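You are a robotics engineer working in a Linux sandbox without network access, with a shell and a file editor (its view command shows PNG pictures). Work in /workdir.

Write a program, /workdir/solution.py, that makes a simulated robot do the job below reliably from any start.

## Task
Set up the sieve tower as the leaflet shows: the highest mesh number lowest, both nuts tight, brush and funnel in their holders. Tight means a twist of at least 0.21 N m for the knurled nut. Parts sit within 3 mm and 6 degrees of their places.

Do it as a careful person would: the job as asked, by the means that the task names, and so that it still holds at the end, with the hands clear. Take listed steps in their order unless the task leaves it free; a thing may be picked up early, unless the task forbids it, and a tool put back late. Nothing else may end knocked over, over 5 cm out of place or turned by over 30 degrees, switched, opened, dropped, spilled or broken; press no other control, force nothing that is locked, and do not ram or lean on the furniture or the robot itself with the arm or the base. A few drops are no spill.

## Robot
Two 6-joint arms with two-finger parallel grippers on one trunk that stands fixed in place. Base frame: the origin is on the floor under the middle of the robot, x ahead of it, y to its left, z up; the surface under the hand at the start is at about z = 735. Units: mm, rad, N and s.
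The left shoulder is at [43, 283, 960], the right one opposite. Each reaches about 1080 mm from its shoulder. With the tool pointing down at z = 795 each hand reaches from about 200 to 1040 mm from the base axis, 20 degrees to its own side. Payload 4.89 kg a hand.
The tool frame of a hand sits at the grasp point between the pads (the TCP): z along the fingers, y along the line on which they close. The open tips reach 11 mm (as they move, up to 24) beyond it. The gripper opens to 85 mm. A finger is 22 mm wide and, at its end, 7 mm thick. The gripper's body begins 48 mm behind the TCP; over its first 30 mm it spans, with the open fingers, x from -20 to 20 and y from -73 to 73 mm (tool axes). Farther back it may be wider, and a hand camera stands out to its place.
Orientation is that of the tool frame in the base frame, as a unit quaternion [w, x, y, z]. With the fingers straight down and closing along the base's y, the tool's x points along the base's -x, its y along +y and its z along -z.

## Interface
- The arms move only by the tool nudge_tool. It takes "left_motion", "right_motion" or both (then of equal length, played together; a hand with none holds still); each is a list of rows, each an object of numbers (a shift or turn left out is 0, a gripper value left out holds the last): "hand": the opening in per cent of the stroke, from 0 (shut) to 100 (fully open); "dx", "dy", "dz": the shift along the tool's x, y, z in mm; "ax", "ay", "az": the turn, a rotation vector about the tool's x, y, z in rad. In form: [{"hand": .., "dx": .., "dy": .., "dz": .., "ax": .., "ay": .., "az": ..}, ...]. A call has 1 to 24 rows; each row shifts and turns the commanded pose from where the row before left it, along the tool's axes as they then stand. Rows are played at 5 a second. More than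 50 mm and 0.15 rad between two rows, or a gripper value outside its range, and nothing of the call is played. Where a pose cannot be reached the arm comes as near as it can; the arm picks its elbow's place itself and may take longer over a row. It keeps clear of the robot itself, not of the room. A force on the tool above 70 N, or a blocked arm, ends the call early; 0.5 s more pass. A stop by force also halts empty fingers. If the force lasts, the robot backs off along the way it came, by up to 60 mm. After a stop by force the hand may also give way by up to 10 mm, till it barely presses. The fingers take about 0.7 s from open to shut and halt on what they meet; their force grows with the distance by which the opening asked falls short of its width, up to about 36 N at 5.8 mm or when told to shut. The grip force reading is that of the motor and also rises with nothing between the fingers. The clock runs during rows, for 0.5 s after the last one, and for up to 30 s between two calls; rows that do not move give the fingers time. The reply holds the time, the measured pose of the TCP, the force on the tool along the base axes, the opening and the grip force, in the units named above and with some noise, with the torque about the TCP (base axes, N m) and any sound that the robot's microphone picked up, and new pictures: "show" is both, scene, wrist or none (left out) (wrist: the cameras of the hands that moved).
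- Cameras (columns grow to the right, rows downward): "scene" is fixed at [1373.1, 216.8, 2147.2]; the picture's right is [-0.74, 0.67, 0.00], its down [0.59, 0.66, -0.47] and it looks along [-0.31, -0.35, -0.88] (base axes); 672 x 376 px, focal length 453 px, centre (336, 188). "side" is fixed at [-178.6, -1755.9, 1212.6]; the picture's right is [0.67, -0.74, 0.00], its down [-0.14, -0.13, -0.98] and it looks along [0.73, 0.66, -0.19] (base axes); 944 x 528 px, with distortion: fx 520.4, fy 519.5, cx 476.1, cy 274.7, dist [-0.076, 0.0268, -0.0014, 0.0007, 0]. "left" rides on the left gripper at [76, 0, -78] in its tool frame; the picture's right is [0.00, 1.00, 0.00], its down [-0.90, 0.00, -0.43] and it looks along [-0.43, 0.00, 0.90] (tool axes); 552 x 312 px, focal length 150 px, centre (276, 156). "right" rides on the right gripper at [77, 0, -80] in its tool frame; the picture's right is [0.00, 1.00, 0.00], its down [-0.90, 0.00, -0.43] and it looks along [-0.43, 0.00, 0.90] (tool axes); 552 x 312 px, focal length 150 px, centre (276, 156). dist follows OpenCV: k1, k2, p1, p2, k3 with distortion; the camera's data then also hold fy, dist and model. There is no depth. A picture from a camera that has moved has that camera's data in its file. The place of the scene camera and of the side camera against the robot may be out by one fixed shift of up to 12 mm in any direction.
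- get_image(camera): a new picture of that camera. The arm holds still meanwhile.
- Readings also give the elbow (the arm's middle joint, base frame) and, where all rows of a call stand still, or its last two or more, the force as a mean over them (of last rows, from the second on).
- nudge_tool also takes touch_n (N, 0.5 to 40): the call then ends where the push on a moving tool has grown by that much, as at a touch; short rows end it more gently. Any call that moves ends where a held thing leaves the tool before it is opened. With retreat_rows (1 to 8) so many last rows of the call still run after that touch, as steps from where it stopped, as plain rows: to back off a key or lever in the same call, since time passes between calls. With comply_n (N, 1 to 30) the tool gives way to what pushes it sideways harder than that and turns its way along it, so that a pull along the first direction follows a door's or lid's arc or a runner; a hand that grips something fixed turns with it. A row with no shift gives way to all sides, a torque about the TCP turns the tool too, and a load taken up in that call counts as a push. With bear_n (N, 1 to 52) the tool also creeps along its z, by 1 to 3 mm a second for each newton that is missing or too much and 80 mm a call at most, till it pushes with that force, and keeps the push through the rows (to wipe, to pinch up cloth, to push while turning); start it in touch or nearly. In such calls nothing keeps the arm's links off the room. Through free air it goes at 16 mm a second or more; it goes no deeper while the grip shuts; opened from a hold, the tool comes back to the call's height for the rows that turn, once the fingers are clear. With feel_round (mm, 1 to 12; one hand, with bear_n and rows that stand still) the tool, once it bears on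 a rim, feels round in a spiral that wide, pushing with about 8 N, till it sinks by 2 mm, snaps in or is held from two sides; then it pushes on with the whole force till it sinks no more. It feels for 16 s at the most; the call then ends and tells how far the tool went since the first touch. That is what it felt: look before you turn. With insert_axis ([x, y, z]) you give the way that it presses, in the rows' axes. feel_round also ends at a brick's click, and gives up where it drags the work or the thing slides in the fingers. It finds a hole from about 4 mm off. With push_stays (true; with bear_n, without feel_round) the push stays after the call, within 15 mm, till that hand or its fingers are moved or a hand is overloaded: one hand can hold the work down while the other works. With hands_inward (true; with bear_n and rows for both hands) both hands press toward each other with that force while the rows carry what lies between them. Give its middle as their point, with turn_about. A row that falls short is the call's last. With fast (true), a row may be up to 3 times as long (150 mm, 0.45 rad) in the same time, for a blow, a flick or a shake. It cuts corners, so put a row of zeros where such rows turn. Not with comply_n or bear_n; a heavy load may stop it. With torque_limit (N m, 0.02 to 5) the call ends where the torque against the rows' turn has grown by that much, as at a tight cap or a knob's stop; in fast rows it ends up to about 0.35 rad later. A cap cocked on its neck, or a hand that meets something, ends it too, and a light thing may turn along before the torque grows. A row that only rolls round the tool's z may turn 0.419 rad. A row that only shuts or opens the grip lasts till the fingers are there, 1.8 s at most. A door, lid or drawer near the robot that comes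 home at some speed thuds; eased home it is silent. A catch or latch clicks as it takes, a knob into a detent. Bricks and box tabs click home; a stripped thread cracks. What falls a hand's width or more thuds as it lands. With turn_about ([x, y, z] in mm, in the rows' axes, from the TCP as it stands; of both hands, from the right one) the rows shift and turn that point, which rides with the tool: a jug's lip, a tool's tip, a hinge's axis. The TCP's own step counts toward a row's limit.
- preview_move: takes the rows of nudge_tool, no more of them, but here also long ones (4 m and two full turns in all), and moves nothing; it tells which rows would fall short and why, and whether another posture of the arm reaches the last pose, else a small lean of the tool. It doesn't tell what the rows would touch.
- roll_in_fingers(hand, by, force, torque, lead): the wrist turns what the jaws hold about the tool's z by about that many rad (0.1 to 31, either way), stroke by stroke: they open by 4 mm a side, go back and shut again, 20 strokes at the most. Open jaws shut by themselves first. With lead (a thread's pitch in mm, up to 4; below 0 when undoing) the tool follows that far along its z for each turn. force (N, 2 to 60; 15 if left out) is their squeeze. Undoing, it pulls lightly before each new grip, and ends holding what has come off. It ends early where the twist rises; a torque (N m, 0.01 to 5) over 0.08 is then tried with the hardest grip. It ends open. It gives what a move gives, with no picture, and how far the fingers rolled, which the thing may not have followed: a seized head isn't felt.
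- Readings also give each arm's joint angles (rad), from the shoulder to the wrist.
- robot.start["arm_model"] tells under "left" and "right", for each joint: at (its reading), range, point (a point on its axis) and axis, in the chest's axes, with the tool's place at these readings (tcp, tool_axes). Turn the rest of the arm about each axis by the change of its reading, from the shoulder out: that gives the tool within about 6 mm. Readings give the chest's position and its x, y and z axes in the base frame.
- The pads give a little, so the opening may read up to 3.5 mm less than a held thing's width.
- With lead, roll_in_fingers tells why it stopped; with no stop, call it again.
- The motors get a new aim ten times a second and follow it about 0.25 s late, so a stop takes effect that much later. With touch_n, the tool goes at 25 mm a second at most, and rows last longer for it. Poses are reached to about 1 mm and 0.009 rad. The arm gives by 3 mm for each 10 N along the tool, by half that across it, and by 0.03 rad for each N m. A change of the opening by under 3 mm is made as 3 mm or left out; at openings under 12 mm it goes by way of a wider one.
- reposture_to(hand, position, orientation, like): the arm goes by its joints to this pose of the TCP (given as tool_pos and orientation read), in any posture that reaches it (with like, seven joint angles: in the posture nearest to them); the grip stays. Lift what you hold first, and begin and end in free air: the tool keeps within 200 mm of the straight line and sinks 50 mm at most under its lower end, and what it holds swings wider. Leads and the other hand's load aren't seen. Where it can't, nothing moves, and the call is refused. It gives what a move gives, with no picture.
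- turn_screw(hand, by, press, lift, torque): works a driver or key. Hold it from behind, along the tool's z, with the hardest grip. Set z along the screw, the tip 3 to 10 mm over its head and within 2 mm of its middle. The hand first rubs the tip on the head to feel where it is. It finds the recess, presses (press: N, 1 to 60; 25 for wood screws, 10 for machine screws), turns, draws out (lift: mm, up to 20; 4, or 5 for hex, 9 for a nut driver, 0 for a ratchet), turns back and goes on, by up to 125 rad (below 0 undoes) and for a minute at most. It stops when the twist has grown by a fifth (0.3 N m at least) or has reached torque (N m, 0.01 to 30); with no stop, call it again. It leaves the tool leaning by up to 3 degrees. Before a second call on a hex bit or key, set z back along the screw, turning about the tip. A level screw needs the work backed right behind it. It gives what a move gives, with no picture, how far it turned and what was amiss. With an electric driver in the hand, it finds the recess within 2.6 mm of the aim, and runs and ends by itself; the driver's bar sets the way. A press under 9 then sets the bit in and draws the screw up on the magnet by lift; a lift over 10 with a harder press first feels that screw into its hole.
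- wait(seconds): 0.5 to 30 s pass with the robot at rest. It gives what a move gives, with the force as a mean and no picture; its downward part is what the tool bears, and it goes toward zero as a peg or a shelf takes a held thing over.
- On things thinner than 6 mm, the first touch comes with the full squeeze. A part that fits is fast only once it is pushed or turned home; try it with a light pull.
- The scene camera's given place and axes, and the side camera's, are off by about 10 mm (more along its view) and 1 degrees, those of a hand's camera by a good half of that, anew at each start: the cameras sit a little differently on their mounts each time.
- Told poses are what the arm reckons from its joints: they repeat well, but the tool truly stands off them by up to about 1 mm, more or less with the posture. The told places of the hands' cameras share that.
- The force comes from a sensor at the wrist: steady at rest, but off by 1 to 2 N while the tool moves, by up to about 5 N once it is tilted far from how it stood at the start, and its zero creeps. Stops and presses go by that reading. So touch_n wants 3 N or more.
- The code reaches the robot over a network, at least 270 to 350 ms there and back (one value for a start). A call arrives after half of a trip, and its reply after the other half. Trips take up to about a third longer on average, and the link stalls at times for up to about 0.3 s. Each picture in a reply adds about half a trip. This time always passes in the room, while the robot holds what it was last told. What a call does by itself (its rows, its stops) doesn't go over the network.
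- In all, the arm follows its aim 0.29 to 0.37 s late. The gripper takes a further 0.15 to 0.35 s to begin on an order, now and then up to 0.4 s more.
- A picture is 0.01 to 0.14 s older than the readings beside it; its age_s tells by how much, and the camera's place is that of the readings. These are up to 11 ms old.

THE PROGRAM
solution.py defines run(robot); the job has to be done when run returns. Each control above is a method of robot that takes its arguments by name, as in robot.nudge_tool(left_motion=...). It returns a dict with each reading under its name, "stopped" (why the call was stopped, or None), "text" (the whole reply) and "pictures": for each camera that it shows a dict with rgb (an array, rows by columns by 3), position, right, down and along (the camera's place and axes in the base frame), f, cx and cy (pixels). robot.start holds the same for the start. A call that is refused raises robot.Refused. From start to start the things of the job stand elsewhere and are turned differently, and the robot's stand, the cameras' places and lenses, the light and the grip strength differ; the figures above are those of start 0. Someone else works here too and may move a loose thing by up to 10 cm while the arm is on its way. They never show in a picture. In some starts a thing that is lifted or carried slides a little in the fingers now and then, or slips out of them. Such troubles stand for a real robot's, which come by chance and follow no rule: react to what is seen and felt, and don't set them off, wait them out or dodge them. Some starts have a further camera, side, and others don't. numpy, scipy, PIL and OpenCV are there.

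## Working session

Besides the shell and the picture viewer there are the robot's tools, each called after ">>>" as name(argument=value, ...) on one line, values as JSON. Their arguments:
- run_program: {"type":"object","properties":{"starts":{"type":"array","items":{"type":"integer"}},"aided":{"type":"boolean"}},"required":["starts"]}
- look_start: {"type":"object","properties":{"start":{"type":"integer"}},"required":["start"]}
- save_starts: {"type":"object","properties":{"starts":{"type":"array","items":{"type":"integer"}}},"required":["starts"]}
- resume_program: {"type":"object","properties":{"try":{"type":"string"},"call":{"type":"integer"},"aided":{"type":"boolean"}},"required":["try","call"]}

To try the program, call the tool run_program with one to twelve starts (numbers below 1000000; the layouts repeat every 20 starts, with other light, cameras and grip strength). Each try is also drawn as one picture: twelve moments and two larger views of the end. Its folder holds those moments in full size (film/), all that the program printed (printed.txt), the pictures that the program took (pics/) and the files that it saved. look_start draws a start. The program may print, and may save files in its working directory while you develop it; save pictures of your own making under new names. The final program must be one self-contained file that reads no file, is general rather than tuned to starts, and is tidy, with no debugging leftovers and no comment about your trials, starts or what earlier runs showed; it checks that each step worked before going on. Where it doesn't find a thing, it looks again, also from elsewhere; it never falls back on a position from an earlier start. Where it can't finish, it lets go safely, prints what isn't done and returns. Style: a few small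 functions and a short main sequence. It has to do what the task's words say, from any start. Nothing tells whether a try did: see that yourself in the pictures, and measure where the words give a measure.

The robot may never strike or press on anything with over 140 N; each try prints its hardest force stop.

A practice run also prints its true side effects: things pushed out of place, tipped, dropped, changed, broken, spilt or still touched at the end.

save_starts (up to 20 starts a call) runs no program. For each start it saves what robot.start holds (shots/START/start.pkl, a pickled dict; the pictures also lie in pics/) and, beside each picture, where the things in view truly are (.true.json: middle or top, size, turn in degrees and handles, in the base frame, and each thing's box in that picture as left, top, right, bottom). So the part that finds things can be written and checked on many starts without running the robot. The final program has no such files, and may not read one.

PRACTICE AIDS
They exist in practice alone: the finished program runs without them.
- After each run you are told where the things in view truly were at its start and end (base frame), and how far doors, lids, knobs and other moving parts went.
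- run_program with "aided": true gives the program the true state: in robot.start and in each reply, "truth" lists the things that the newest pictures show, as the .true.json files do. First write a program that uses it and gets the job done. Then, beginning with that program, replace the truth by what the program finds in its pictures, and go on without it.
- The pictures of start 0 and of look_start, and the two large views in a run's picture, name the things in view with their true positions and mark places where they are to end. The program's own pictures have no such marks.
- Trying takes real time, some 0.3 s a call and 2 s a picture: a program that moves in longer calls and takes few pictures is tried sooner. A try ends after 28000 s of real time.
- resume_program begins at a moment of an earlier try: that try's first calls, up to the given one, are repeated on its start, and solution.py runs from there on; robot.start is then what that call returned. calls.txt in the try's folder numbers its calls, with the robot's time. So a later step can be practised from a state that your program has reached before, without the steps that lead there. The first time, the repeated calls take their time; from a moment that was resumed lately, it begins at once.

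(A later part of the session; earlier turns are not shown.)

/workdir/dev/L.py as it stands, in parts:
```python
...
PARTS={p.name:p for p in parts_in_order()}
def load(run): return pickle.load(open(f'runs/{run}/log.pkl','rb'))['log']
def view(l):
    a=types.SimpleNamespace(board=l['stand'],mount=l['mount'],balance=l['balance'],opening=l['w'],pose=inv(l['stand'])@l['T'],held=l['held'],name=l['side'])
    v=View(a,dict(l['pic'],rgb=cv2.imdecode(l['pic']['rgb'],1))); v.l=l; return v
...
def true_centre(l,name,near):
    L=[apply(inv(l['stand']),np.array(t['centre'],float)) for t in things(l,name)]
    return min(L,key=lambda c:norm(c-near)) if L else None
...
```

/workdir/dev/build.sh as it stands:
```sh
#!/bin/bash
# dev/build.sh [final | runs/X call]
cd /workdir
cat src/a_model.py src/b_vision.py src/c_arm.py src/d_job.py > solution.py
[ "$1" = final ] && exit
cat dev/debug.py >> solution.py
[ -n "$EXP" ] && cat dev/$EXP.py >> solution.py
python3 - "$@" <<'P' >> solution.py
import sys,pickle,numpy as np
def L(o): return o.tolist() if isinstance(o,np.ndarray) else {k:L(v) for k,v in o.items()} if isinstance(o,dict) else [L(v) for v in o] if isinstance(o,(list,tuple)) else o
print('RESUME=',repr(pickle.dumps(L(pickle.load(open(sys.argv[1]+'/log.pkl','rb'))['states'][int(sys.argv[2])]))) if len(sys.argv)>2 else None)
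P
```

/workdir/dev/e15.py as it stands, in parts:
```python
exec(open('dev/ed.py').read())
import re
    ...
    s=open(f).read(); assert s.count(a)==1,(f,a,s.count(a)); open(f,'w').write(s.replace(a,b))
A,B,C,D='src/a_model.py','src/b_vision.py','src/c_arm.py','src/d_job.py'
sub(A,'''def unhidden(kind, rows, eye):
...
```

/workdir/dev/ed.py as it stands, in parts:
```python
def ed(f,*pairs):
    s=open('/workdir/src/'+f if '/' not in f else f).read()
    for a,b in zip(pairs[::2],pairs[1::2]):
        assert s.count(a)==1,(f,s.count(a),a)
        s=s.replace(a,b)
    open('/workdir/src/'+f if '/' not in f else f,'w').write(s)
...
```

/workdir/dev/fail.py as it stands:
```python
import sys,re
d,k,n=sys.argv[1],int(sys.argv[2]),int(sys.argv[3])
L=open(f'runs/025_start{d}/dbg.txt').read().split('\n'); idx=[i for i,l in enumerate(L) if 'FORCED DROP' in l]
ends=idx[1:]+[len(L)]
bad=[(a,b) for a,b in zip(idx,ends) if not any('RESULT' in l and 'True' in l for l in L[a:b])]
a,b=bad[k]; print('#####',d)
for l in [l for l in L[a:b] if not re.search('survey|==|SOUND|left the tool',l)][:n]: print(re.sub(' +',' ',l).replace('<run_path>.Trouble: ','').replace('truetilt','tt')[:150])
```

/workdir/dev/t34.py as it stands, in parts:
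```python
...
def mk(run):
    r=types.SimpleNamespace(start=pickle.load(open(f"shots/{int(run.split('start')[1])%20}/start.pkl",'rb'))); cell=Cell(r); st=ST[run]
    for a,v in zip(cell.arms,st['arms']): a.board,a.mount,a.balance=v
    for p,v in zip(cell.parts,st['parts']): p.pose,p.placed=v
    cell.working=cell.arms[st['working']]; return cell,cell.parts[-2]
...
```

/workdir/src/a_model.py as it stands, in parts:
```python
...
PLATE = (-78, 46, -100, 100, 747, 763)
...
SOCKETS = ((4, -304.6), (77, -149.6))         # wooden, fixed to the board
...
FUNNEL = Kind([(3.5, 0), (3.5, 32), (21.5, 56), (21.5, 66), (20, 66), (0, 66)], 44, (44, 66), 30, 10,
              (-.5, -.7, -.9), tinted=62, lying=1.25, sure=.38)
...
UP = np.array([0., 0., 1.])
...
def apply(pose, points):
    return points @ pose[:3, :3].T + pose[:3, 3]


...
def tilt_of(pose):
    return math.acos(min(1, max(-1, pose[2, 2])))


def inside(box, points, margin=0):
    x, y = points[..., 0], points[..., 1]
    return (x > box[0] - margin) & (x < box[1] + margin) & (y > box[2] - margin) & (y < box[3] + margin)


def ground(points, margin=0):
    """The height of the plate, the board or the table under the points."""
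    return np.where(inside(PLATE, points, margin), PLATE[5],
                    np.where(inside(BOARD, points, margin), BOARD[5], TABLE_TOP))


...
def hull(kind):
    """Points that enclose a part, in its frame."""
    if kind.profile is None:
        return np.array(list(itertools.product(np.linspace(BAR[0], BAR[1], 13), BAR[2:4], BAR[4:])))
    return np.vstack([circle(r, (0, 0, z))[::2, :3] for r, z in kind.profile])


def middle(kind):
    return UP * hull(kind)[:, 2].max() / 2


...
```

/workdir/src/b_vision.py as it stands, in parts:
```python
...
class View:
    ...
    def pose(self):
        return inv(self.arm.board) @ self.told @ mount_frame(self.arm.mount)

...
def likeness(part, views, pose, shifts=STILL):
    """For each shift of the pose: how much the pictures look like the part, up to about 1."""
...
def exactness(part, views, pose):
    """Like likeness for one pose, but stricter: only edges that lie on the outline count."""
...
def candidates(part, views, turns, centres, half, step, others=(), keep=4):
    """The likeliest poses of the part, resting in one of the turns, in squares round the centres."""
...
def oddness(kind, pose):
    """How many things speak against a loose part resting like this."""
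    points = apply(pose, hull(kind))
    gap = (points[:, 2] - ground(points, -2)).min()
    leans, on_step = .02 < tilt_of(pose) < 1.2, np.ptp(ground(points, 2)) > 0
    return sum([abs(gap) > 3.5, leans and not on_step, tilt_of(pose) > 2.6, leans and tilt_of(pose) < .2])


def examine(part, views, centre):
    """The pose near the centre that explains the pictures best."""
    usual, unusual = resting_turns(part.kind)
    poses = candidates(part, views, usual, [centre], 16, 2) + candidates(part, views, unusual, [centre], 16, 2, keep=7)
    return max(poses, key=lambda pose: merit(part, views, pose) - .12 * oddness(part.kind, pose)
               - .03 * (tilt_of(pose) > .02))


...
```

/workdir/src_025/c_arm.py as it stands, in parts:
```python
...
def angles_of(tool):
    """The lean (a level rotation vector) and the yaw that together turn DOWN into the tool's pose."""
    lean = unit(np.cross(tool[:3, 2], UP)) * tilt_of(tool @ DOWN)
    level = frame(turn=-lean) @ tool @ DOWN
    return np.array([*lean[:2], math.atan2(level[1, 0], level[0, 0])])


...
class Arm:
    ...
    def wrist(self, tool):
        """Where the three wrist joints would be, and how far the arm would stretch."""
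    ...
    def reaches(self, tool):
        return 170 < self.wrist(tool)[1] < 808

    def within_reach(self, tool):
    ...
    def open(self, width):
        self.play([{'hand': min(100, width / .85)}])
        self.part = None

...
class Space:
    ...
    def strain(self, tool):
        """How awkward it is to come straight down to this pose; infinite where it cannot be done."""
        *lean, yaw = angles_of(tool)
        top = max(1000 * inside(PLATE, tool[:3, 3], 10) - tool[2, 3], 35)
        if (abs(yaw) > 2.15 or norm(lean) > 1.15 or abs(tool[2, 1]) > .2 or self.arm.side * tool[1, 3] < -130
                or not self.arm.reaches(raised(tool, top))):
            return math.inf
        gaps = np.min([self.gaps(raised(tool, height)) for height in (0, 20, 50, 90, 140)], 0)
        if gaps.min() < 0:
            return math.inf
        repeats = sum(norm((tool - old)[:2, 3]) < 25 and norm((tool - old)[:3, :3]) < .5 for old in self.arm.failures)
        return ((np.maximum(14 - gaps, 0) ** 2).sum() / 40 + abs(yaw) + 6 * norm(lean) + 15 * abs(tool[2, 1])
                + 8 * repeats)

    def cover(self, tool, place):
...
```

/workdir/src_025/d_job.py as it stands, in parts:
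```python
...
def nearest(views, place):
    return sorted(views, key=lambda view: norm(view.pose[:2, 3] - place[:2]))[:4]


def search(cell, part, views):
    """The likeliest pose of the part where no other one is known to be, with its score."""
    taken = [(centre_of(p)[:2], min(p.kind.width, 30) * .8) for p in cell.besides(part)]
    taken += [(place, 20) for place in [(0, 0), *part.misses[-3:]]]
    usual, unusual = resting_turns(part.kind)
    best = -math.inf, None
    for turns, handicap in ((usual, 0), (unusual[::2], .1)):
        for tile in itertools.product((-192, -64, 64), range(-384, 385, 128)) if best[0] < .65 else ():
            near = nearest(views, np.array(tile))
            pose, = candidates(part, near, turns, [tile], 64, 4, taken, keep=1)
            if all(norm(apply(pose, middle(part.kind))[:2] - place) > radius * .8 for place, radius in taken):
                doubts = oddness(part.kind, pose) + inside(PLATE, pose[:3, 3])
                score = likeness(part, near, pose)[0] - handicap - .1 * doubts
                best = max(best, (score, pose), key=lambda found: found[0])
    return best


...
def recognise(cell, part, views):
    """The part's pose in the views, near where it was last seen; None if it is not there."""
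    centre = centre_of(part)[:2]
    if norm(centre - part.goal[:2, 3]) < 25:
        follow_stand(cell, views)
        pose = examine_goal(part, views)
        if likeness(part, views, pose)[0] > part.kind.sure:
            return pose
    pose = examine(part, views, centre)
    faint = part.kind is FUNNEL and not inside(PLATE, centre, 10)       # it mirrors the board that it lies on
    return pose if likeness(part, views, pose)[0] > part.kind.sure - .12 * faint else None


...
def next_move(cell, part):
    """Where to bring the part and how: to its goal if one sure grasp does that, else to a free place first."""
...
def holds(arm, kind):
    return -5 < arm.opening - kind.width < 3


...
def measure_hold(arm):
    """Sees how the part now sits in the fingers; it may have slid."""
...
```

```bash
cd /workdir && export OMP_NUM_THREADS=1 && ps aux | grep t34 | head; cat /tmp/bash_jobs.1000/316c64c1afbf/stdout | tail -3; cat > dev/t38.py <<'E'
exec(open('dev/L.py').read())
import glob,re
part=PARTS['funnel']; H=[]
for f in sorted(glob.glob('runs/02[25]*/log.pkl')):
    run=f.split('/')[1]; log=load(run)
    H+=[dict(l,run=run) for l in log if l['part']=='funnel' and l['tag']=='measure_hold'][:3]
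pickle.dump(H,open('dev/holds.pkl','wb'))
for l in H:
    v=view(l); a=v.arm; a.part=part; a.look=lambda:v; h=measure_hold(a); c=apply(a.pose@h,middle(FUNNEL)); t=true_centre(l,'funnel',c)
    print(l['run'][-3:],'changed' if h is not a.held else '',None if t is None else (c-t).round(1),end=' | ')
E
python3 dev/t38.py
```

```text
agent    10355  0.0  0.0   4320  2648 ?        S    07:30   0:00 grep t34
133 home old 0.60 new 0.56 ex 0.35 [ 0.3 -0.6  0. ] 0 2s
134 home old 0.63 new 0.60 ex 0.47 [-0.   0.4 -0. ] 0 3s
138 home old 0.56 new 0.50 ex 0.34 [-0.4  0.5 -0. ] 0 2s
t81  [ 0.4  0.2 -0. ] | t83  [ 0.5 -0.6  0.1] | t87  [-1.  -1.3 -0.2] | t89  [0.4 0.8 1.1] | t90  [-1.5  0.6 -0.2] | t93  [ 0.5 -0.4 -1.1] | t94  [-1.2  0.3  0.4] | t95  [-0.  -0.6  1. ] | t97  [ 1.1  0.3 -0.6] | t98  [0.8 0.5 0.1] | 120  [-0.8 -0.2  0.8] | 120  [-1.2  0.3  1. ] | 123  [ 0.   0.4 -0.1] | 125  [-0.8  0.  -0.1] | 125  [ 0.6 -0.  -0.1] | 125  [ 0.2  0.3 -0.1] | 130  [ 0.1 -0.1  0.4] | 130  [-0.3  0.5  0.6] | 131  [ 0.8 -0.4  0.8] | 131  [ 0.4 -0.5  0.5] | 131  [-0.4 -0.   0.6] | 134  [-0.5  0.1  1.2] | 134  [-0.2  0.1  0.7] | 
```

```bash
cd /workdir && export OMP_NUM_THREADS=1 && cat > dev/t39.py <<'E'
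exec(open('dev/L.py').read())
D=pickle.load(open('dev/funnels.pkl','rb')); part=PARTS['funnel']; rng=np.random.default_rng(0)
for i in map(int,sys.argv[1:]):
    d=D[i]; c=d['c']; out=[]
    for n in d['near'][:2]:
        W=[view(l) for l in n]; p=examine(part,W,c[:2]+[5,-4]); e=norm(apply(p,middle(FUNNEL))-c)
        out.append('e%.0f t%.0f L%.2f X%.2f'%(e,math.degrees(tilt_of(p)),likeness(part,W,p)[0],exactness(part,W,p)))
    W=[view(l) for l in d['near'][0]]; fs=[]
    for o in ([0,-75],[-70,50],[70,0]):
        p=examine(part,W,c[:2]+o); fs.append('L%.2f X%.2f'%(likeness(part,W,p)[0],exactness(part,W,p)))
    print(i,d['tilt'],' | '.join(out),' FALSE',' | '.join(fs),flush=True)
E
(python3 dev/t39.py 0 1 3 4 5 7 8 10 11 > v/A2.txt & python3 dev/t39.py 12 14 15 17 19 21 22 23 25 > v/C2.txt; wait); cat v/A2.txt v/C2.txt
```

```text
0 73 e2 t74 L0.43 X0.56 | e1 t73 L0.56 X0.59  FALSE L0.16 X0.22 | L0.19 X0.28 | L0.26 X0.40
1 89 e10 t99 L0.55 X0.55 | e2 t88 L0.55 X0.48  FALSE L0.11 X0.12 | L0.25 X0.42 | L0.34 X0.31
3 180 e1 t180 L0.35 X0.38 | e24 t73 L0.13 X0.42  FALSE L0.17 X0.18 | L0.37 X0.49 | L0.32 X0.39
4 73 e1 t72 L0.63 X0.61 | e1 t72 L0.60 X0.66  FALSE L0.00 X0.03 | L0.27 X0.30 | L0.34 X0.29
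5 73 e1 t73 L0.57 X0.66 | e1 t73 L0.61 X0.64  FALSE L0.13 X0.15 | L0.21 X0.21 | L0.30 X0.32
7 73 e1 t76 L0.55 X0.66 | e1 t73 L0.51 X0.56  FALSE L0.20 X0.22 | L0.21 X0.23 | L0.20 X0.22
8 57 e1 t56 L0.42 X0.52 | e1 t59 L0.48 X0.57  FALSE L0.16 X0.22 | L0.20 X0.23 | L0.32 X0.45
10 180 e1 t180 L0.22 X0.26 | e29 t76 L0.37 X0.54  FALSE L0.09 X0.11 | L0.26 X0.34 | L0.24 X0.33
11 73 e1 t72 L0.55 X0.58 | e1 t72 L0.59 X0.57  FALSE L0.16 X0.24 | L0.28 X0.29 | L0.31 X0.24
12 102 e1 t102 L0.56 X0.56 | e1 t102 L0.70 X0.65  FALSE L0.21 X0.24 | L0.21 X0.26 | L0.19 X0.19
14 73 e1 t72 L0.46 X0.52 | e10 t88 L0.41 X0.48  FALSE L0.17 X0.15 | L0.03 X0.07 | L0.19 X0.19
15 57 e1 t58 L0.50 X0.62 | e3 t56 L0.47 X0.59  FALSE L0.15 X0.20 | L0.24 X0.37 | L0.33 X0.48
17 180 e1 t180 L0.40 X0.41 | e1 t180 L0.68 X0.70  FALSE L0.36 X0.39 | L0.23 X0.27 | L0.24 X0.32
19 180 e2 t180 L0.75 X0.73 | e3 t180 L0.57 X0.54  FALSE L0.34 X0.42 | L0.23 X0.21 | L0.35 X0.33
21 73 e2 t72 L0.49 X0.42 | e1 t73 L0.46 X0.46  FALSE L0.08 X0.14 | L0.07 X0.09 | L0.11 X0.11
22 73 e1 t72 L0.50 X0.63 | e3 t74 L0.51 X0.64  FALSE L0.13 X0.18 | L0.20 X0.21 | L0.23 X0.39
23 85 e2 t87 L0.43 X0.49 | e12 t106 L0.36 X0.66  FALSE L0.30 X0.29 | L0.24 X0.26 | L0.24 X0.32
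25 72 e1 t71 L0.49 X0.57 | e2 t73 L0.48 X0.47  FALSE L0.24 X0.26 | L0.23 X0.36 | L0.18 X0.27
```

```bash
cd /workdir && export OMP_NUM_THREADS=1 && cat > dev/e16.py <<'E'
exec(open('dev/ed.py').read())
ed('b_vision.py','''    points = apply(pose, hull(kind))
    gap = (points[:, 2] - ground(points, -2)).min()
    leans, on_step = .02 < tilt_of(pose) < 1.2, np.ptp(ground(points, 2)) > 0
    return sum([abs(gap) > 3.5, leans and not on_step, tilt_of(pose) > 2.6, leans and tilt_of(pose) < .2])
''','''    points, tilt = apply(pose, hull(kind)), tilt_of(pose)
    gaps, leans, on_step = points[:, 2] - ground(points, -2), .02 < tilt < 1.2, np.ptp(ground(points, 2)) > 0
    spout_in_air = kind is FUNNEL and tilt < 2.6 and gaps[hull(kind)[:, 2] == 0].min() > 3.5
    return sum([abs(gaps.min()) > 3.5 or spout_in_air, leans and not on_step, tilt > 2.6, leans and tilt < .2])
''')
ed('d_job.py','''    best = -math.inf, None
    for turns, handicap in ((usual, 0), (unusual[::2], .1)):
        for tile in itertools.product((-192, -64, 64), range(-384, 385, 128)) if best[0] < .65 else ():
            near = nearest(views, np.array(tile))
            pose, = candidates(part, near, turns, [tile], 64, 4, taken, keep=1)
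            if all(norm(apply(pose, middle(part.kind))[:2] - place) > radius * .8 for place, radius in taken):
                doubts = oddness(part.kind, pose) + inside(PLATE, pose[:3, 3])
                score = likeness(part, near, pose)[0] - handicap - .1 * doubts
                best = max(best, (score, pose), key=lambda found: found[0])
''','''    best, convincing = (-math.inf, None), .42 if part.kind is FUNNEL else .65
    for turns, handicap in ((usual, 0), (unusual[::2], .1)):
        for tile in itertools.product((-192, -64, 64), range(-384, 385, 128)) if best[0] < convincing else ():
            near = nearest(views, np.array(tile))
            for pose in candidates(part, near, turns, [tile], 64, 4, taken, keep=1 + len(turns) // 40):
                if all(norm(apply(pose, middle(part.kind))[:2] - place) > radius * .8 for place, radius in taken):
                    doubts = oddness(part.kind, pose) + inside(PLATE, pose[:3, 3])
                    score = likeness(part, near, pose)[0] - handicap - .1 * doubts
                    best = max(best, (score, pose), key=lambda found: found[0])
''','''    faint = part.kind is FUNNEL and not inside(PLATE, centre, 10)       # it mirrors the board that it lies on
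    return pose if likeness(part, views, pose)[0] > part.kind.sure - .12 * faint else None
''','''    faint = part.kind is FUNNEL and tilt_of(pose) > 2.6       # on its mouth it mirrors the board all over
    return pose if likeness(part, views, pose)[0] > part.kind.sure - .18 * faint else None
''','part.misses[-3:]','part.misses[-4:]')
E
python3 dev/e16.py; sed -i 's/; part.misses=\[c\[:2\].*//; s/,.next %.2f.%s2,.*,.%.0fs.%t/,"%.0fs"%t/' dev/t34.py; sed -i 's/^    part.misses=\[c.*$//' dev/t34.py; tail -5 dev/t34.py; cat dev/t30.py;  (python3 dev/t34.py 8 12 1 > v/A.txt & python3 dev/t34.py 15 25 23 > v/C.txt; wait); cat v/A.txt v/C.txt
```

```text
  for i in map(int,sys.argv[1:]):
    d=D[i]; c=d['c']; cell,part=mk(d['run']); V=[view(l) for l in d['survey'][0]]; t=time.time(); part.misses=[]
    s,p=search(cell,part,V); t=time.time()-t; e=apply(p,middle(FUNNEL))-c

    print(i,d['tilt'],'err',e.round(),'tilt %.0f score %.2f'%(math.degrees(tilt_of(p)),s),"%.0fs"%t,flush=True)
# planner on funnels / brushes dropped along their way, resting over edges too
exec(open('/workdir/dev/L.py').read())
rng=np.random.default_rng(int(sys.argv[2])); name=sys.argv[1]
class Stop(Exception): pass
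def stop(*a): raise Stop
def tries(f,cell,part):
    for a in cell.arms: a.open=stop
    try: return f(cell,part)
    except Stop: return True
    except Trouble: return False
import collections; C=collections.Counter(); cells={r:cell_at(r,name) for r in ('022_start83','022_start89','022_start93','022_start81','022_start87')}
for k in range(int(sys.argv[3])):
    cell,part=cells[list(cells)[k%5]]; kind=part.kind; a=np.array([(77,-150),(57,-152),(-13,-155),(-72,-150)][rng.integers(4)] if name=='funnel' else (4,-305),float)
    while True:
        spot=a+np.clip(rng.uniform(-.5,1.5),0,1)*(part.goal[:2,3]-a)+rng.normal(0,30,2); yaw=rng.uniform(0,6.28); best=None
        com=UP*(45 if name=='funnel' else 45); H=hull(kind)
        if name=='brush': H=np.vstack([H]+[circle(6,(0,0,z))[::2,:3] for z in range(8,76,8)])
        else: H=np.vstack([H]+[circle(r,(0,0,z))[::2,:3] for r,z in ((3.5,8),(3.5,16),(3.5,24),(9.5,40),(15.5,48))])
        for t in np.arange(.8,2.2,.02):
            pose=frame((*spot,0))@yawed(yaw)@pitched(t)@frame(-com); f=apply(pose,H); h=(ground(f)-f[:,2]).max()
            if best is None or h<best[0]: best=h,raised(pose,h)
        pose=best[1]; f=apply(pose,H)
        if cdist(f,cell.obstacles(part)).min()>5 and norm(f[:,:2],axis=1).min()>34 and f[:,0].max()<150: break
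    part.pose=pose; t=time.time(); m=next_move(cell,part)
    r='goal' if m and np.allclose(m[0],part.goal) else 'stop' if m else 'spout' if tries(pull_clear,cell,part) else 'drag' if tries(drag_clear,cell,part) else 'NONE'
    C[r]+=1
    if r in ('drag','NONE','spout'): print(r,centre_of(part).round(),pose[:3,2].round(1),'%.0fs'%(time.time()-t),flush=True)
print(C)
8 57 err [190. 279.  -2.] tilt 65 score 0.25 103s
12 102 err [  63. -146.  -20.] tilt 65 score 0.24 93s
1 89 err [-0. -2.  1.] tilt 89 score 0.23 88s
15 57 err [55. 89. -1.] tilt 56 score 0.22 99s
25 72 err [-1. -0. -0.] tilt 72 score 0.32 91s
23 85 err [ 0. -2.  4.] tilt 89 score 0.36 91s
```

```bash
cd /workdir && python3 dev/fail.py 120 0 22;  python3 dev/fail.py 123 0 22; python3 dev/fail.py 127 1 18
```

```text
##### 120
 FORCED DROP u 0.1 [ 63.4 -146.3 989.3]
 MISS [194, 195] [ 70.2 -139.6 780. ] tilt 0 like 0.12 err [-12.9 -25.9 20.1] tt 73
 search funnel [ 39.4 -33.2 796. ] tilt 0 0.18
 MISS [204, 205] [ 40.3 -34.8 778.6] tilt 75 like 0.15 err [-42.5 77.3 18.7] tt 73
 MISS goal [206, 207] [-48.7 -50.7 822. ] tilt 1 like 0.16 err [-131.9 62.9 62.2] tt 73
 MISS [206, 207] [-69.6 -63.7 776.8] tilt 77 like 0.32 err [-152.7 49.9 16.9] tt 73
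 search funnel [ 35.5 31.8 796. ] tilt 0 0.18
 MISS [216, 217] [ 19.8 24.7 796. ] tilt 0 like 0.15 err [-62.9 136.8 36.1] tt 73
 search funnel [ 80.6 -30.9 780. ] tilt 0 0.10
 MISS [226, 227] [ 68.1 -46.4 780. ] tilt 0 like 0.06 err [-15.1 67.3 20.1] tt 73
 search funnel [ 39.6 -33. 796. ] tilt 0 0.18
 MISS [236, 237] [ 46.8 -30.1 779.4] tilt 72 like 0.15 err [-36. 82. 19.5] tt 73
 MISS goal [238, 239] [-39. -62.9 833.5] tilt 0 like 0.19 err [-122.2 50.7 73.6] tt 73
 MISS [238, 239] [-66.8 -63.3 778.8] tilt 76 like 0.29 err [-150. 50.2 19. ] tt 73
 search funnel [119.3 -64.5 745.2] tilt 59 0.39
 MISS [248, 249] [120.2 -47.6 747.4] tilt 69 like 0.27 err [ 37. 66.1 -12.5] tt 73
 located [248, 249] right [120.2 -47.6 747.4] tilt 69 like 0.27 ex 0.30 err [ 37. 66.1 -12.5] tt 73 
 plan NONE
 PULLED False [120.2 -47.6 747.4] tilt 69
 DRAGGED [ 81.3 -86.5 747.4] tilt 69
 MISS [250, 251] [ 80.9 -69.9 760.2] tilt 73 like 0.21 err [-1.3 44.8 0.4] tt 73
 search funnel [ 34.9 31.7 796. ] tilt 0 0.19
##### 123
 FORCED DROP u 0.7 [ -41.2 -64.2 1010.1]
 MISS [121, 122] [-27.9 -80.9 770.1] tilt 91 like 0.25 err [-27.2 -24.9 0.1] tt 89
 search brush [-250.4 -204.5 782.7] tilt 0 0.20
 MISS [131, 132] [-261.3 -216.5 738.1] tilt 89 like 0.25 err [-260.5 -160.6 -31.8] tt 89
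 MISS goal [133, 134] [-39.6 77.9 831.8] tilt 0 like 0.05 err [-38.4 133. 62.4] tt 89
 MISS [133, 134] [-72. 57.2 769.9] tilt 90 like 0.15 err [-70.8 112.3 0.4] tt 89
 search brush [ 0.2 106.5 751.1] tilt 89 0.22
 MISS [143, 144] [ -4.9 103.6 757.2] tilt 89 like 0.36 err [ -3.7 158.8 -12.2] tt 89
 located [143, 144] left [ -4.9 103.6 757.2] tilt 89 like 0.36 ex 0.41 err [ -3.7 158.8 -12.2] tt 89 
 plan NONE
 PULLED False [ -4.9 103.6 757.2] tilt 89
 DRAGGED [ -4.9 138.6 757.2] tilt 89
 MISS [145, 146] [-12.9 122.3 755.2] tilt 88 like 0.09 err [-11.6 177.4 -14.3] tt 89
 search brush [ 127.3 -251.4 746.5] tilt 88 0.34
 MISS [155, 156] [ 134.5 -267.6 742.2] tilt 90 like 0.15 err [ 135.4 -211.5 -27.7] tt 89
 MISS goal [157, 158] [-72.2 52.4 823.3] tilt 2 like 0.15 err [-71. 107.5 53.9] tt 89
 MISS [157, 158] [-70.4 61.5 769.5] tilt 90 like 0.14 err [-69.1 116.6 0.1] tt 89
 search brush [-250. -204.5 782.8] tilt 0 0.23
 MISS [167, 168] [-262.1 -215. 740.5] tilt 90 like 0.26 err [-261.3 -159.1 -29.5] tt 89
 search brush [-29.1 105.6 749.1] tilt 91 0.26
 located [177, 178] left [-29.7 103.8 757.3] tilt 91 like 0.40 ex 0.42 err [-28.5 158.9 -12.1] tt 89 
 plan NONE
##### 127
 FORCED DROP u -0.3 [ -12.5 -249.5 872.2]
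 MISS [260, 261] [ -20.9 -243.9 753.5] tilt 88 like 0.06 err [-71.9 6.5 -0.4] tt 89
 search brush [ 50.6 -252.2 756.9] tilt 92 0.57
 located [270, 271] right [ 51.7 -251.7 755.6] tilt 93 like 0.57 ex 0.46 err [ 0.6 -1.3 1.6] tt 89 
 plan right to [-140. 0. 747.] angles [ 1.1 35.3 -1.9]
 picked 272 w 12.0 shift [ 0. 0.1 -0. ] err [ 0.6 -1.3 1.2] tt 89
 MISS [273, 274] [-127. -0.2 756. ] tilt 89 like 0.08 err [63.1 48.3 3.1] tt 90
 search brush [-190.3 -48.6 753.9] tilt 92 0.55
 located [283, 284] right [-189.9 -49. 753.8] tilt 93 like 0.53 ex 0.57 err [ 0.1 -0.4 0.9] tt 90 
 plan right to [-140. 0. 747.] angles [ 0.1 -35.2 0.2]
 TROUBLE 1677 the hand did not get where it was sent [-208. -48.8 782.2] w 27.6
 located [286, 287] right [-189.8 -48.9 752.1] tilt 90 like 0.56 ex 0.57 err [ 0.3 -0.3 -0.8] tt 90 
 plan left to [-140. 0. 747.] angles [ -0.1 -32.9 -0.2]
 TROUBLE 1698 the hand did not get where it was sent [-207.9 -48.4 777.9] w 27.9
 located [289, 290] right [-190. -49.2 753.2] tilt 91 like 0.55 ex 0.57 err [ 0.1 -0.6 0.2] tt 90 
 plan right to [-140. 0. 747.] angles [ -0.2 -34.1 -0.3]
 TROUBLE 1719 the hand did not get where it was sent [-207.7 -49.2 780.2] w 27.6
 located [292, 293] right [-189.9 -49. 752.1] tilt 90 like 0.54 ex 0.57 err [ 0.1 -0.5 -0.8] tt 90 
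```

```bash
cd /workdir && export OMP_NUM_THREADS=1 && grep '^cal' runs/025_start127/dbg.txt; grep -c 'did not get where' runs/02[0-35]*/dbg.txt | grep -v ':0'; cat > dev/t40.py <<'E'
exec(open('dev/L.py').read())
import glob
P=[]
for f in sorted(glob.glob('runs/025*/log.pkl')):
    for i,l in enumerate(load(f.split('/')[1])):
        T=l['T']; P.append((*apply(T,-242*UP),*T[:3,3],l['side']=='left',int(f.split('start')[1][:3]),i))
P=np.array(P); P=P[np.argsort(P[:,0])]; print(P[:45].round().astype(int))
E
python3 dev/t40.py
```

```text
cal left [476.1  99.3   0.6] yaw 0.0005 [ 2.3 -2.8  6.1 -0.  -0.8  1.4] [114.2 125.5 142. ]
cal right [476.1  97.4   0. ] yaw -0.0008 [-1.6 -2.1  6.3  0.3 -2.  -0.2] [114.  122.9 141.8]
runs/025_start127/dbg.txt:15
runs/025_start134/dbg.txt:1
[[ 129   48  980  268   49  782    0  127  285]
 [ 130   49  981  267   49  782    0  127  297]
 [ 131   50  981  268   49  782    0  127  303]
 [ 131   49  980  268   48  781    0  127  309]
 [ 131   49  981  268   48  781    0  127  321]
 [ 131   48  981  268   48  782    0  127  327]
 [ 132   49  980  268   48  780    0  127  291]
 [ 135   51  982  268   50  780    1  127  300]
 [ 135   48  981  268   48  779    0  127  315]
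 [ 135   51  981  268   51  779    1  127  288]
 [ 137   51  981  267   51  777    1  127  324]
 [ 139   49  982  269   49  778    1  127  306]
 [ 139   52  982  269   51  778    1  127  318]
 [ 139   51  982  268   51  777    1  127  294]
 [ 140   51  982  269   50  778    1  127  312]
 [ 146  -56 1044  283  -56  844    0  123  132]
 [ 149  141 1045  244  239  845    1  134  394]
 [ 149  108 1045  244  206  845    1  134  356]
 [ 149  -14 1045  286  -14  845    0  123  315]
 [ 157   97 1057  293   97  857    0  127  274]
 [ 159   14 1044  286  -40  844    0  123  190]
 [ 159   60 1027  276   58  815    0  127  112]
 [ 160 -126 1044  286  -74  844    0  123  168]
 [ 163   55 1044  289    2  844    0  123  379]
 [ 164  -82 1045  290  -30  844    0  123  341]
 [ 168 -146  962  305 -145  762    0  133  153]
 [ 184  269 1109  185  314  871    1  134  360]
 [ 185  269 1109  185  314  872    1  134  359]
 [ 185  269 1109  185  314  871    1  134  358]
 [ 195  264 1115  193  322  880    1  134  396]
 [ 195  271 1109  197  305  869    1  134  399]
 [ 198  -62 1045  334  -61  845    0  138  335]
 [ 198  113 1044  336  115  845    0  138  325]
 [ 198  146 1045  335  146  845    1  138  345]
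 [ 199   73 1044  296  -25  845    0  123  287]
 [ 199  144 1044  336  144  844    0  138  313]
 [ 199   58 1045  295  -39  845    0  123  214]
 [ 200   72 1044  296  -26  845    0  123  413]
 [ 201   72 1046  296  -25  846    0  123  363]
 [ 201   59 1045  296  -39  845    0  123  274]
 [ 201   71 1044  298  -27  844    0  123  239]
 [ 202   72 1045  296  -25  845    0  123  325]
 [ 210 -130 1044  336  -77  845    0  138  367]
 [ 212  614 1045  338  560  846    1  138  357]
 [ 224  268 1111  215  330  877    1  134  397]]
```

```bash
cd /workdir && export OMP_NUM_THREADS=1 && cat > dev/e17.py <<'E'
exec(open('dev/ed.py').read())
ed('b_vision.py','''    spout_in_air = kind is FUNNEL and tilt < 2.6 and gaps[hull(kind)[:, 2] == 0].min() > 3.5
''','''    spout_in_air = (kind is FUNNEL and tilt < 2.6 and gaps[hull(kind)[:, 2] == 0].min() > 3.5
                    and cdist(points[:, :2], SOCKETS).min() > 13)
''')
ed('d_job.py','keep=1 + len(turns) // 40','keep=1 + len(turns) // 12')
ed('c_arm.py','''        return 170 < self.wrist(tool)[1] < 808
''','''        joints, stretch = self.wrist(tool)
        return 170 < stretch < 808 and apply(self.board, joints[2])[0] > 160      # and clear of the trunk
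''','''        if gaps.min() < 0:
            return math.inf
        repeats = sum(norm((tool - old)[:2, 3]) < 25 and norm((tool - old)[:3, :3]) < .5 for old in self.arm.failures)
''','''        repeats = sum(norm((tool - old)[:2, 3]) < 25 and norm((tool - old)[:3, :3]) < .5 for old in self.arm.failures)
        if gaps.min() < 0 or repeats > 2:
            return math.inf
''')
E
python3 dev/e17.py; cat > dev/t41.py <<'E'
exec(open('dev/t34.py').read().split("if __name__")[0])
class Stop(Exception): pass
def stop(*a): raise Stop
def tries(f,cell,part):
    for a in cell.arms: a.open=stop
    try: return f(cell,part)
    except Stop: return True
    except Trouble: return False
for i in (3,10,17,19,0,1,8,12,14,15,23):
    d=D[i]; cell,part=mk(d['run']); W=nearest([view(l) for l in d['survey'][0]],d['c']); part.pose=examine(part,W,d['c'][:2]); t=time.time(); m=next_move(cell,part)
    r='goal' if m and np.allclose(m[0],part.goal) else 'stop' if m else 'spout' if tries(pull_clear,cell,part) else 'drag' if tries(drag_clear,cell,part) else 'NONE'
    print(i,d['tilt'],'%.0f'%math.degrees(tilt_of(part.pose)),r,'' if not m else (m[0][:3,3].round(),round(math.degrees(tilt_of(m[0]))),np.degrees(angles_of(m[1][1]@m[1][2])).round(),(m[1][1]@m[1][2])[:3,3].round()),'%.0fs'%(time.time()-t),flush=True)
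E
(python3 dev/t34.py 8 12 15 > v/A.txt & python3 dev/t41.py > v/C.txt; wait); cat v/A.txt v/C.txt
```

```text
8 57 err [ 1. -1.  0.] tilt 56 score 0.28 103s
12 102 err [0. 1. 1.] tilt 105 score 0.29 95s
15 57 err [  81. -282.   -8.] tilt 74 score 0.23 99s
3 180 180 stop (array([-173.,   45.,  768.]), 90, array([-57.,  -0.,  90.]), array([-150.,  -44.,  768.])) 4s
10 180 180 stop (array([-173.,    0.,  768.]), 90, array([ 40.,  41., -45.]), array([-121., -137.,  768.])) 3s
17 180 180 stop (array([-173.,    0.,  768.]), 90, array([  50.,  -28., -120.]), array([  -3., -197.,  768.])) 2s
19 180 180 stop (array([-173.,    0.,  768.]), 90, array([  50.,  -29., -120.]), array([   6., -181.,  768.])) 3s
0 73 74 stop (array([-124.,  -27.,  750.]), 72, array([ 12., -11.,  48.]), array([  95., -100.,  780.])) 4s
1 89 89 drag  4s
8 57 56 drag  2s
12 102 103 spout  4s
14 73 69 goal (array([-56., -66., 763.]), 0, array([ 14.,  11., -53.]), array([  69., -216.,  783.])) 1s
15 57 57 drag  8s
23 85 79 stop (array([-156.,  -27.,  750.]), 72, array([  1., -11.,   6.]), array([ 132., -199.,  776.])) 4s
```

```bash
cd /workdir && for s in 121 123 127 130 131 134 138; do echo "-- $s"; grep -nE 'FORCED|== |RESULT' runs/025_start$s/dbg.txt | grep -B3 'RESULT funnel False' | cut -c1-90; done; ls runs/025_start130 | head
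```

```text
-- 121
287:  RESULT left nut True
288:== funnel call 1805 clock 3636 real 4375
293:  FORCED DROP u 0.9 [-54.2 -70.9 989.9]
320:  RESULT funnel False
-- 123
290:== take funnel
294:  FORCED DROP u 1.0 [ -57.2  -71.2 1039.9]
296:== funnel call 2014 clock 4132 real 4601
322:  RESULT funnel False
-- 127
112:== left buffer call 780 clock 1608 real 1999
122:== funnel call 865 clock 1803 real 2208
127:  FORCED DROP u 0.7 [-100.6  -57.5  990.3]
183:  RESULT funnel False
--
202:== brush call 1546 clock 3450 real 3986
258:  RESULT brush False
259:== funnel call 1971 clock 4536 real 5073
284:  RESULT funnel False
-- 130
181:== take funnel
184:  FORCED DROP u 1.3 [-61.7 -65.4 946.8]
186:== funnel call 1172 clock 2396 real 2883
212:  RESULT funnel False
--
250:== brush call 1658 clock 3429 real 3939
263:  RESULT brush True
264:== funnel call 1777 clock 3696 real 4239
289:  RESULT funnel False
-- 131
219:== take funnel
223:  FORCED DROP u -0.1 [  71.7 -150.7  977.7]
225:== funnel call 1475 clock 2958 real 3704
250:  RESULT funnel False
-- 134
254:== take funnel
258:  FORCED DROP u 0.5 [ -14.4 -112.8 1039.6]
260:== funnel call 1764 clock 3712 real 4413
285:  RESULT funnel False
-- 138
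158:== take funnel
161:  FORCED DROP u 0.6 [  -8.6  -99.8 1039.8]
163:== funnel call 1053 clock 2104 real 2500
188:  RESULT funnel False
--
203:== brush call 1439 clock 2910 real 3376
213:  RESULT brush True
214:== funnel call 1521 clock 3102 real 3628
239:  RESULT funnel False
--
247:== brush call 1872 clock 3817 real 4433
272:  RESULT brush False
273:== funnel call 2074 clock 4312 real 5236
298:  RESULT funnel False
calls.txt
dbg.txt
film
film.png
log.pkl
pics
printed.txt
solution.py
```

```bash
cd /workdir && export OMP_NUM_THREADS=1 && cat > dev/exp7.py <<'E'

_inst=install
def install(cell,part):
    if part.name=='funnel': _inst(cell,part)
def check_buffer(cell,nut): pass
E
EXP=exp7 dev/build.sh runs/025_start138 1053; sed -n 1050,1056p runs/025_start138/calls.txt | cut -c1-120
```

```text
1050 2097.4 s nudge_tool
1051 2100.1 s nudge_tool
1052 2101.9 s wait
1053 2103.9 s nudge_tool
1054 2107.6 s nudge_tool
1055 2110.7 s nudge_tool
1056 2112.8 s nudge_tool
```

>>> resume_program(try="025_start138", call=1053, aided=true)

```text
start 138: the program ran to its end; ended at 2420 s after 138 calls; force stops 0; side effects: none; picture: runs/026_start138/film.png
truly, at the start (base frame, mm): catch pan middle [447.0, 18.0, 759.0], turned -174.0 degrees; purple sieve middle [527.0, 412.0, 757.0], turned 91.0 degrees; blue sieve middle [698.0, 502.0, 757.0], turned 143.0 degrees; teal sieve middle [437.0, 413.0, 757.0], turned -117.0 degrees; green sieve middle [701.0, 400.0, 757.0], turned -113.0 degrees; yellow sieve middle [456.0, 520.0, 757.0], turned -127.0 degrees; orange sieve middle [672.0, 308.0, 757.0], turned -85.0 degrees; red sieve middle [446.0, 276.0, 757.0], turned -104.0 degrees; sieve lid middle [416.0, 123.0, 756.0], turned -118.0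 degrees; clamp bar middle [560.0, -102.0, 752.0], turned -86.0 degrees; rubber buffer middle [459.0, -189.0, 753.0], turned 149.0 degrees; rubber buffer middle [710.0, -78.0, 753.0], turned 175.0 degrees; sieve brush middle [630.0, -157.0, 795.0], turned -90.0 degrees; powder funnel middle [703.0, -2.0, 780.0], turned -90.0 degrees; knurled nut middle [607.0, -72.0, 753.0], turned -9.0 degrees; knurled nut middle [666.0, -227.0, 753.0], turned 35.0 degrees
truly, at the end (base frame, mm): catch pan middle [626.0, 148.0, 776.0], turned 146.0 degrees; purple sieve middle [626.0, 148.0, 794.0], turned 48.0 degrees; blue sieve middle [626.0, 149.0, 809.0], turned 99.0 degrees; teal sieve middle [626.0, 149.0, 824.0], turned -70.0 degrees; green sieve middle [626.0, 149.0, 838.0], turned -62.0 degrees; yellow sieve middle [626.0, 149.0, 853.0], turned -80.0 degrees; orange sieve middle [626.0, 149.0, 868.0], turned -39.0 degrees; red sieve middle [625.0, 149.0, 883.0], turned -58.0 degrees; sieve lid middle [625.0, 148.0, 900.0], turned -78.0 degrees; clamp bar middle [626.0, 149.0, 918.0], turned 90.0 degrees; rubber buffer middle [626.0, 79.0, 929.0], turned -112.0 degrees; rubber buffer middle [626.0, 218.0, 929.0], turned -50.0 degrees; sieve brush middle [570.0, 214.0, 811.0], turned 130.0 degrees; powder funnel middle [570.0, 83.0, 796.0], turned -55.0 degrees; knurled nut middle [606.0, -73.0, 753.0], turned -7.0 degrees; knurled nut middle [666.0, -227.0, 753.0], turned 35.0 degrees
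Not done: right nut, left nut
```

```bash
cd /workdir; ls runs | tail -3; cut -c1-170 runs/026_start138/dbg.txt | sed 's/  */ /g'
```

```text
025_start138
026_start138
smoke_start37
== funnel call 0 clock 0 real 1667
 MISS [0, 1] [ 2.8 -104.6 767. ] tilt 56 like 0.25 err [ -0.4 84. -12.6] truetilt 180
 survey 10
 search funnel [ 2.6 -188.4 780. ] tilt 180 0.67
 MISS [10, 11] [ 2.3 -187.9 780. ] tilt 180 like 0.33 err [-0.8 0.7 0.4] truetilt 180
 located [10, 11] right [ 2.3 -187.9 780. ] tilt 180 like 0.33 ex 0.37 err [-0.8 0.7 0.4] truetilt 180 
 plan right to [-173. 0. 768.5] angles [ 49.7 -28.5 -119.8]
 picked 12 w 44.1 shift [-0.3 0.2 0. ] err [-1.2 0.8 0.4] truetilt 180
 located [13, 14] right [-142.4 1. 759.8] tilt 72 like 0.51 ex 0.56 err [0.3 0.4 0.2] truetilt 73 
 plan left to [-140. -90. 747.] angles [ 0.3 15.1 -1.2]
 picked 15 w 44.1 shift [ 0. 0.4 -0. ] err [-1.1 0.2 0.4] truetilt 73
 located [16, 17] right [-140.1 -91.6 780. ] tilt 0 like 0.59 ex 0.44 err [ 0.7 -0.1 0.4] truetilt 0 
 plan right to [-56. -66. 763.] angles [ 0.2 -28.6 0.4]
 picked 18 w 43.5 shift [-0.5 0.4 0. ] err [0.3 0.1 0.4] truetilt 0
 hold 19 w 43.5 change [ 0. 0. -0. 0. 0. 0.] err [0.2 0.5 0.6] truetilt 0 angles [ -0.3 -29. -0.1]
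 seated touches 1 [0.] [0.5 0.3 0. ] F [-1.3, 0.5, 1.5]
 located [20, 21] right [-55.4 -65.4 796. ] tilt 1 like 0.46 ex 0.47 err [0.3 0.1 0.4] truetilt 0 GOAL
 TROUBLE 134 NoneType: None [-70.5 -81.8 867. ] w 60.3
END calls 137 clock 2420 real 2078 pics 22 undone ['right nut', 'left nut']
```

```bash
cd /workdir && export OMP_NUM_THREADS=1 && rm -rf src_026 && cp -r src src_026 && dev/build.sh && timeout 400 python3 dev/smoke.py smoke_start37 35 | tail -8; dev/build.sh final && awk 'length>120{print FILENAME": "FNR}' solution.py; python3 -m pyflakes solution.py 2>&1 | head; python3 - <<'E'
import ast,re,collections
s=open('/workdir/solution.py').read(); t=ast.parse(s)
names=[n.name for n in ast.walk(t) if isinstance(n,(ast.FunctionDef,ast.ClassDef))]+[x.id for n in t.body if isinstance(n,ast.Assign) for g in n.targets for x in ast.walk(g) if isinstance(x,ast.Name)]
print('unused:',[n for n in names if len(re.findall(r'\b'+n+r'\b',s))<2]); print(len(s.split('\n')),'lines')
E
cp solution.py final_027.py
```

```text
reached picture 35
python3.13: No module named pyflakes
unused: []
1291 lines
```

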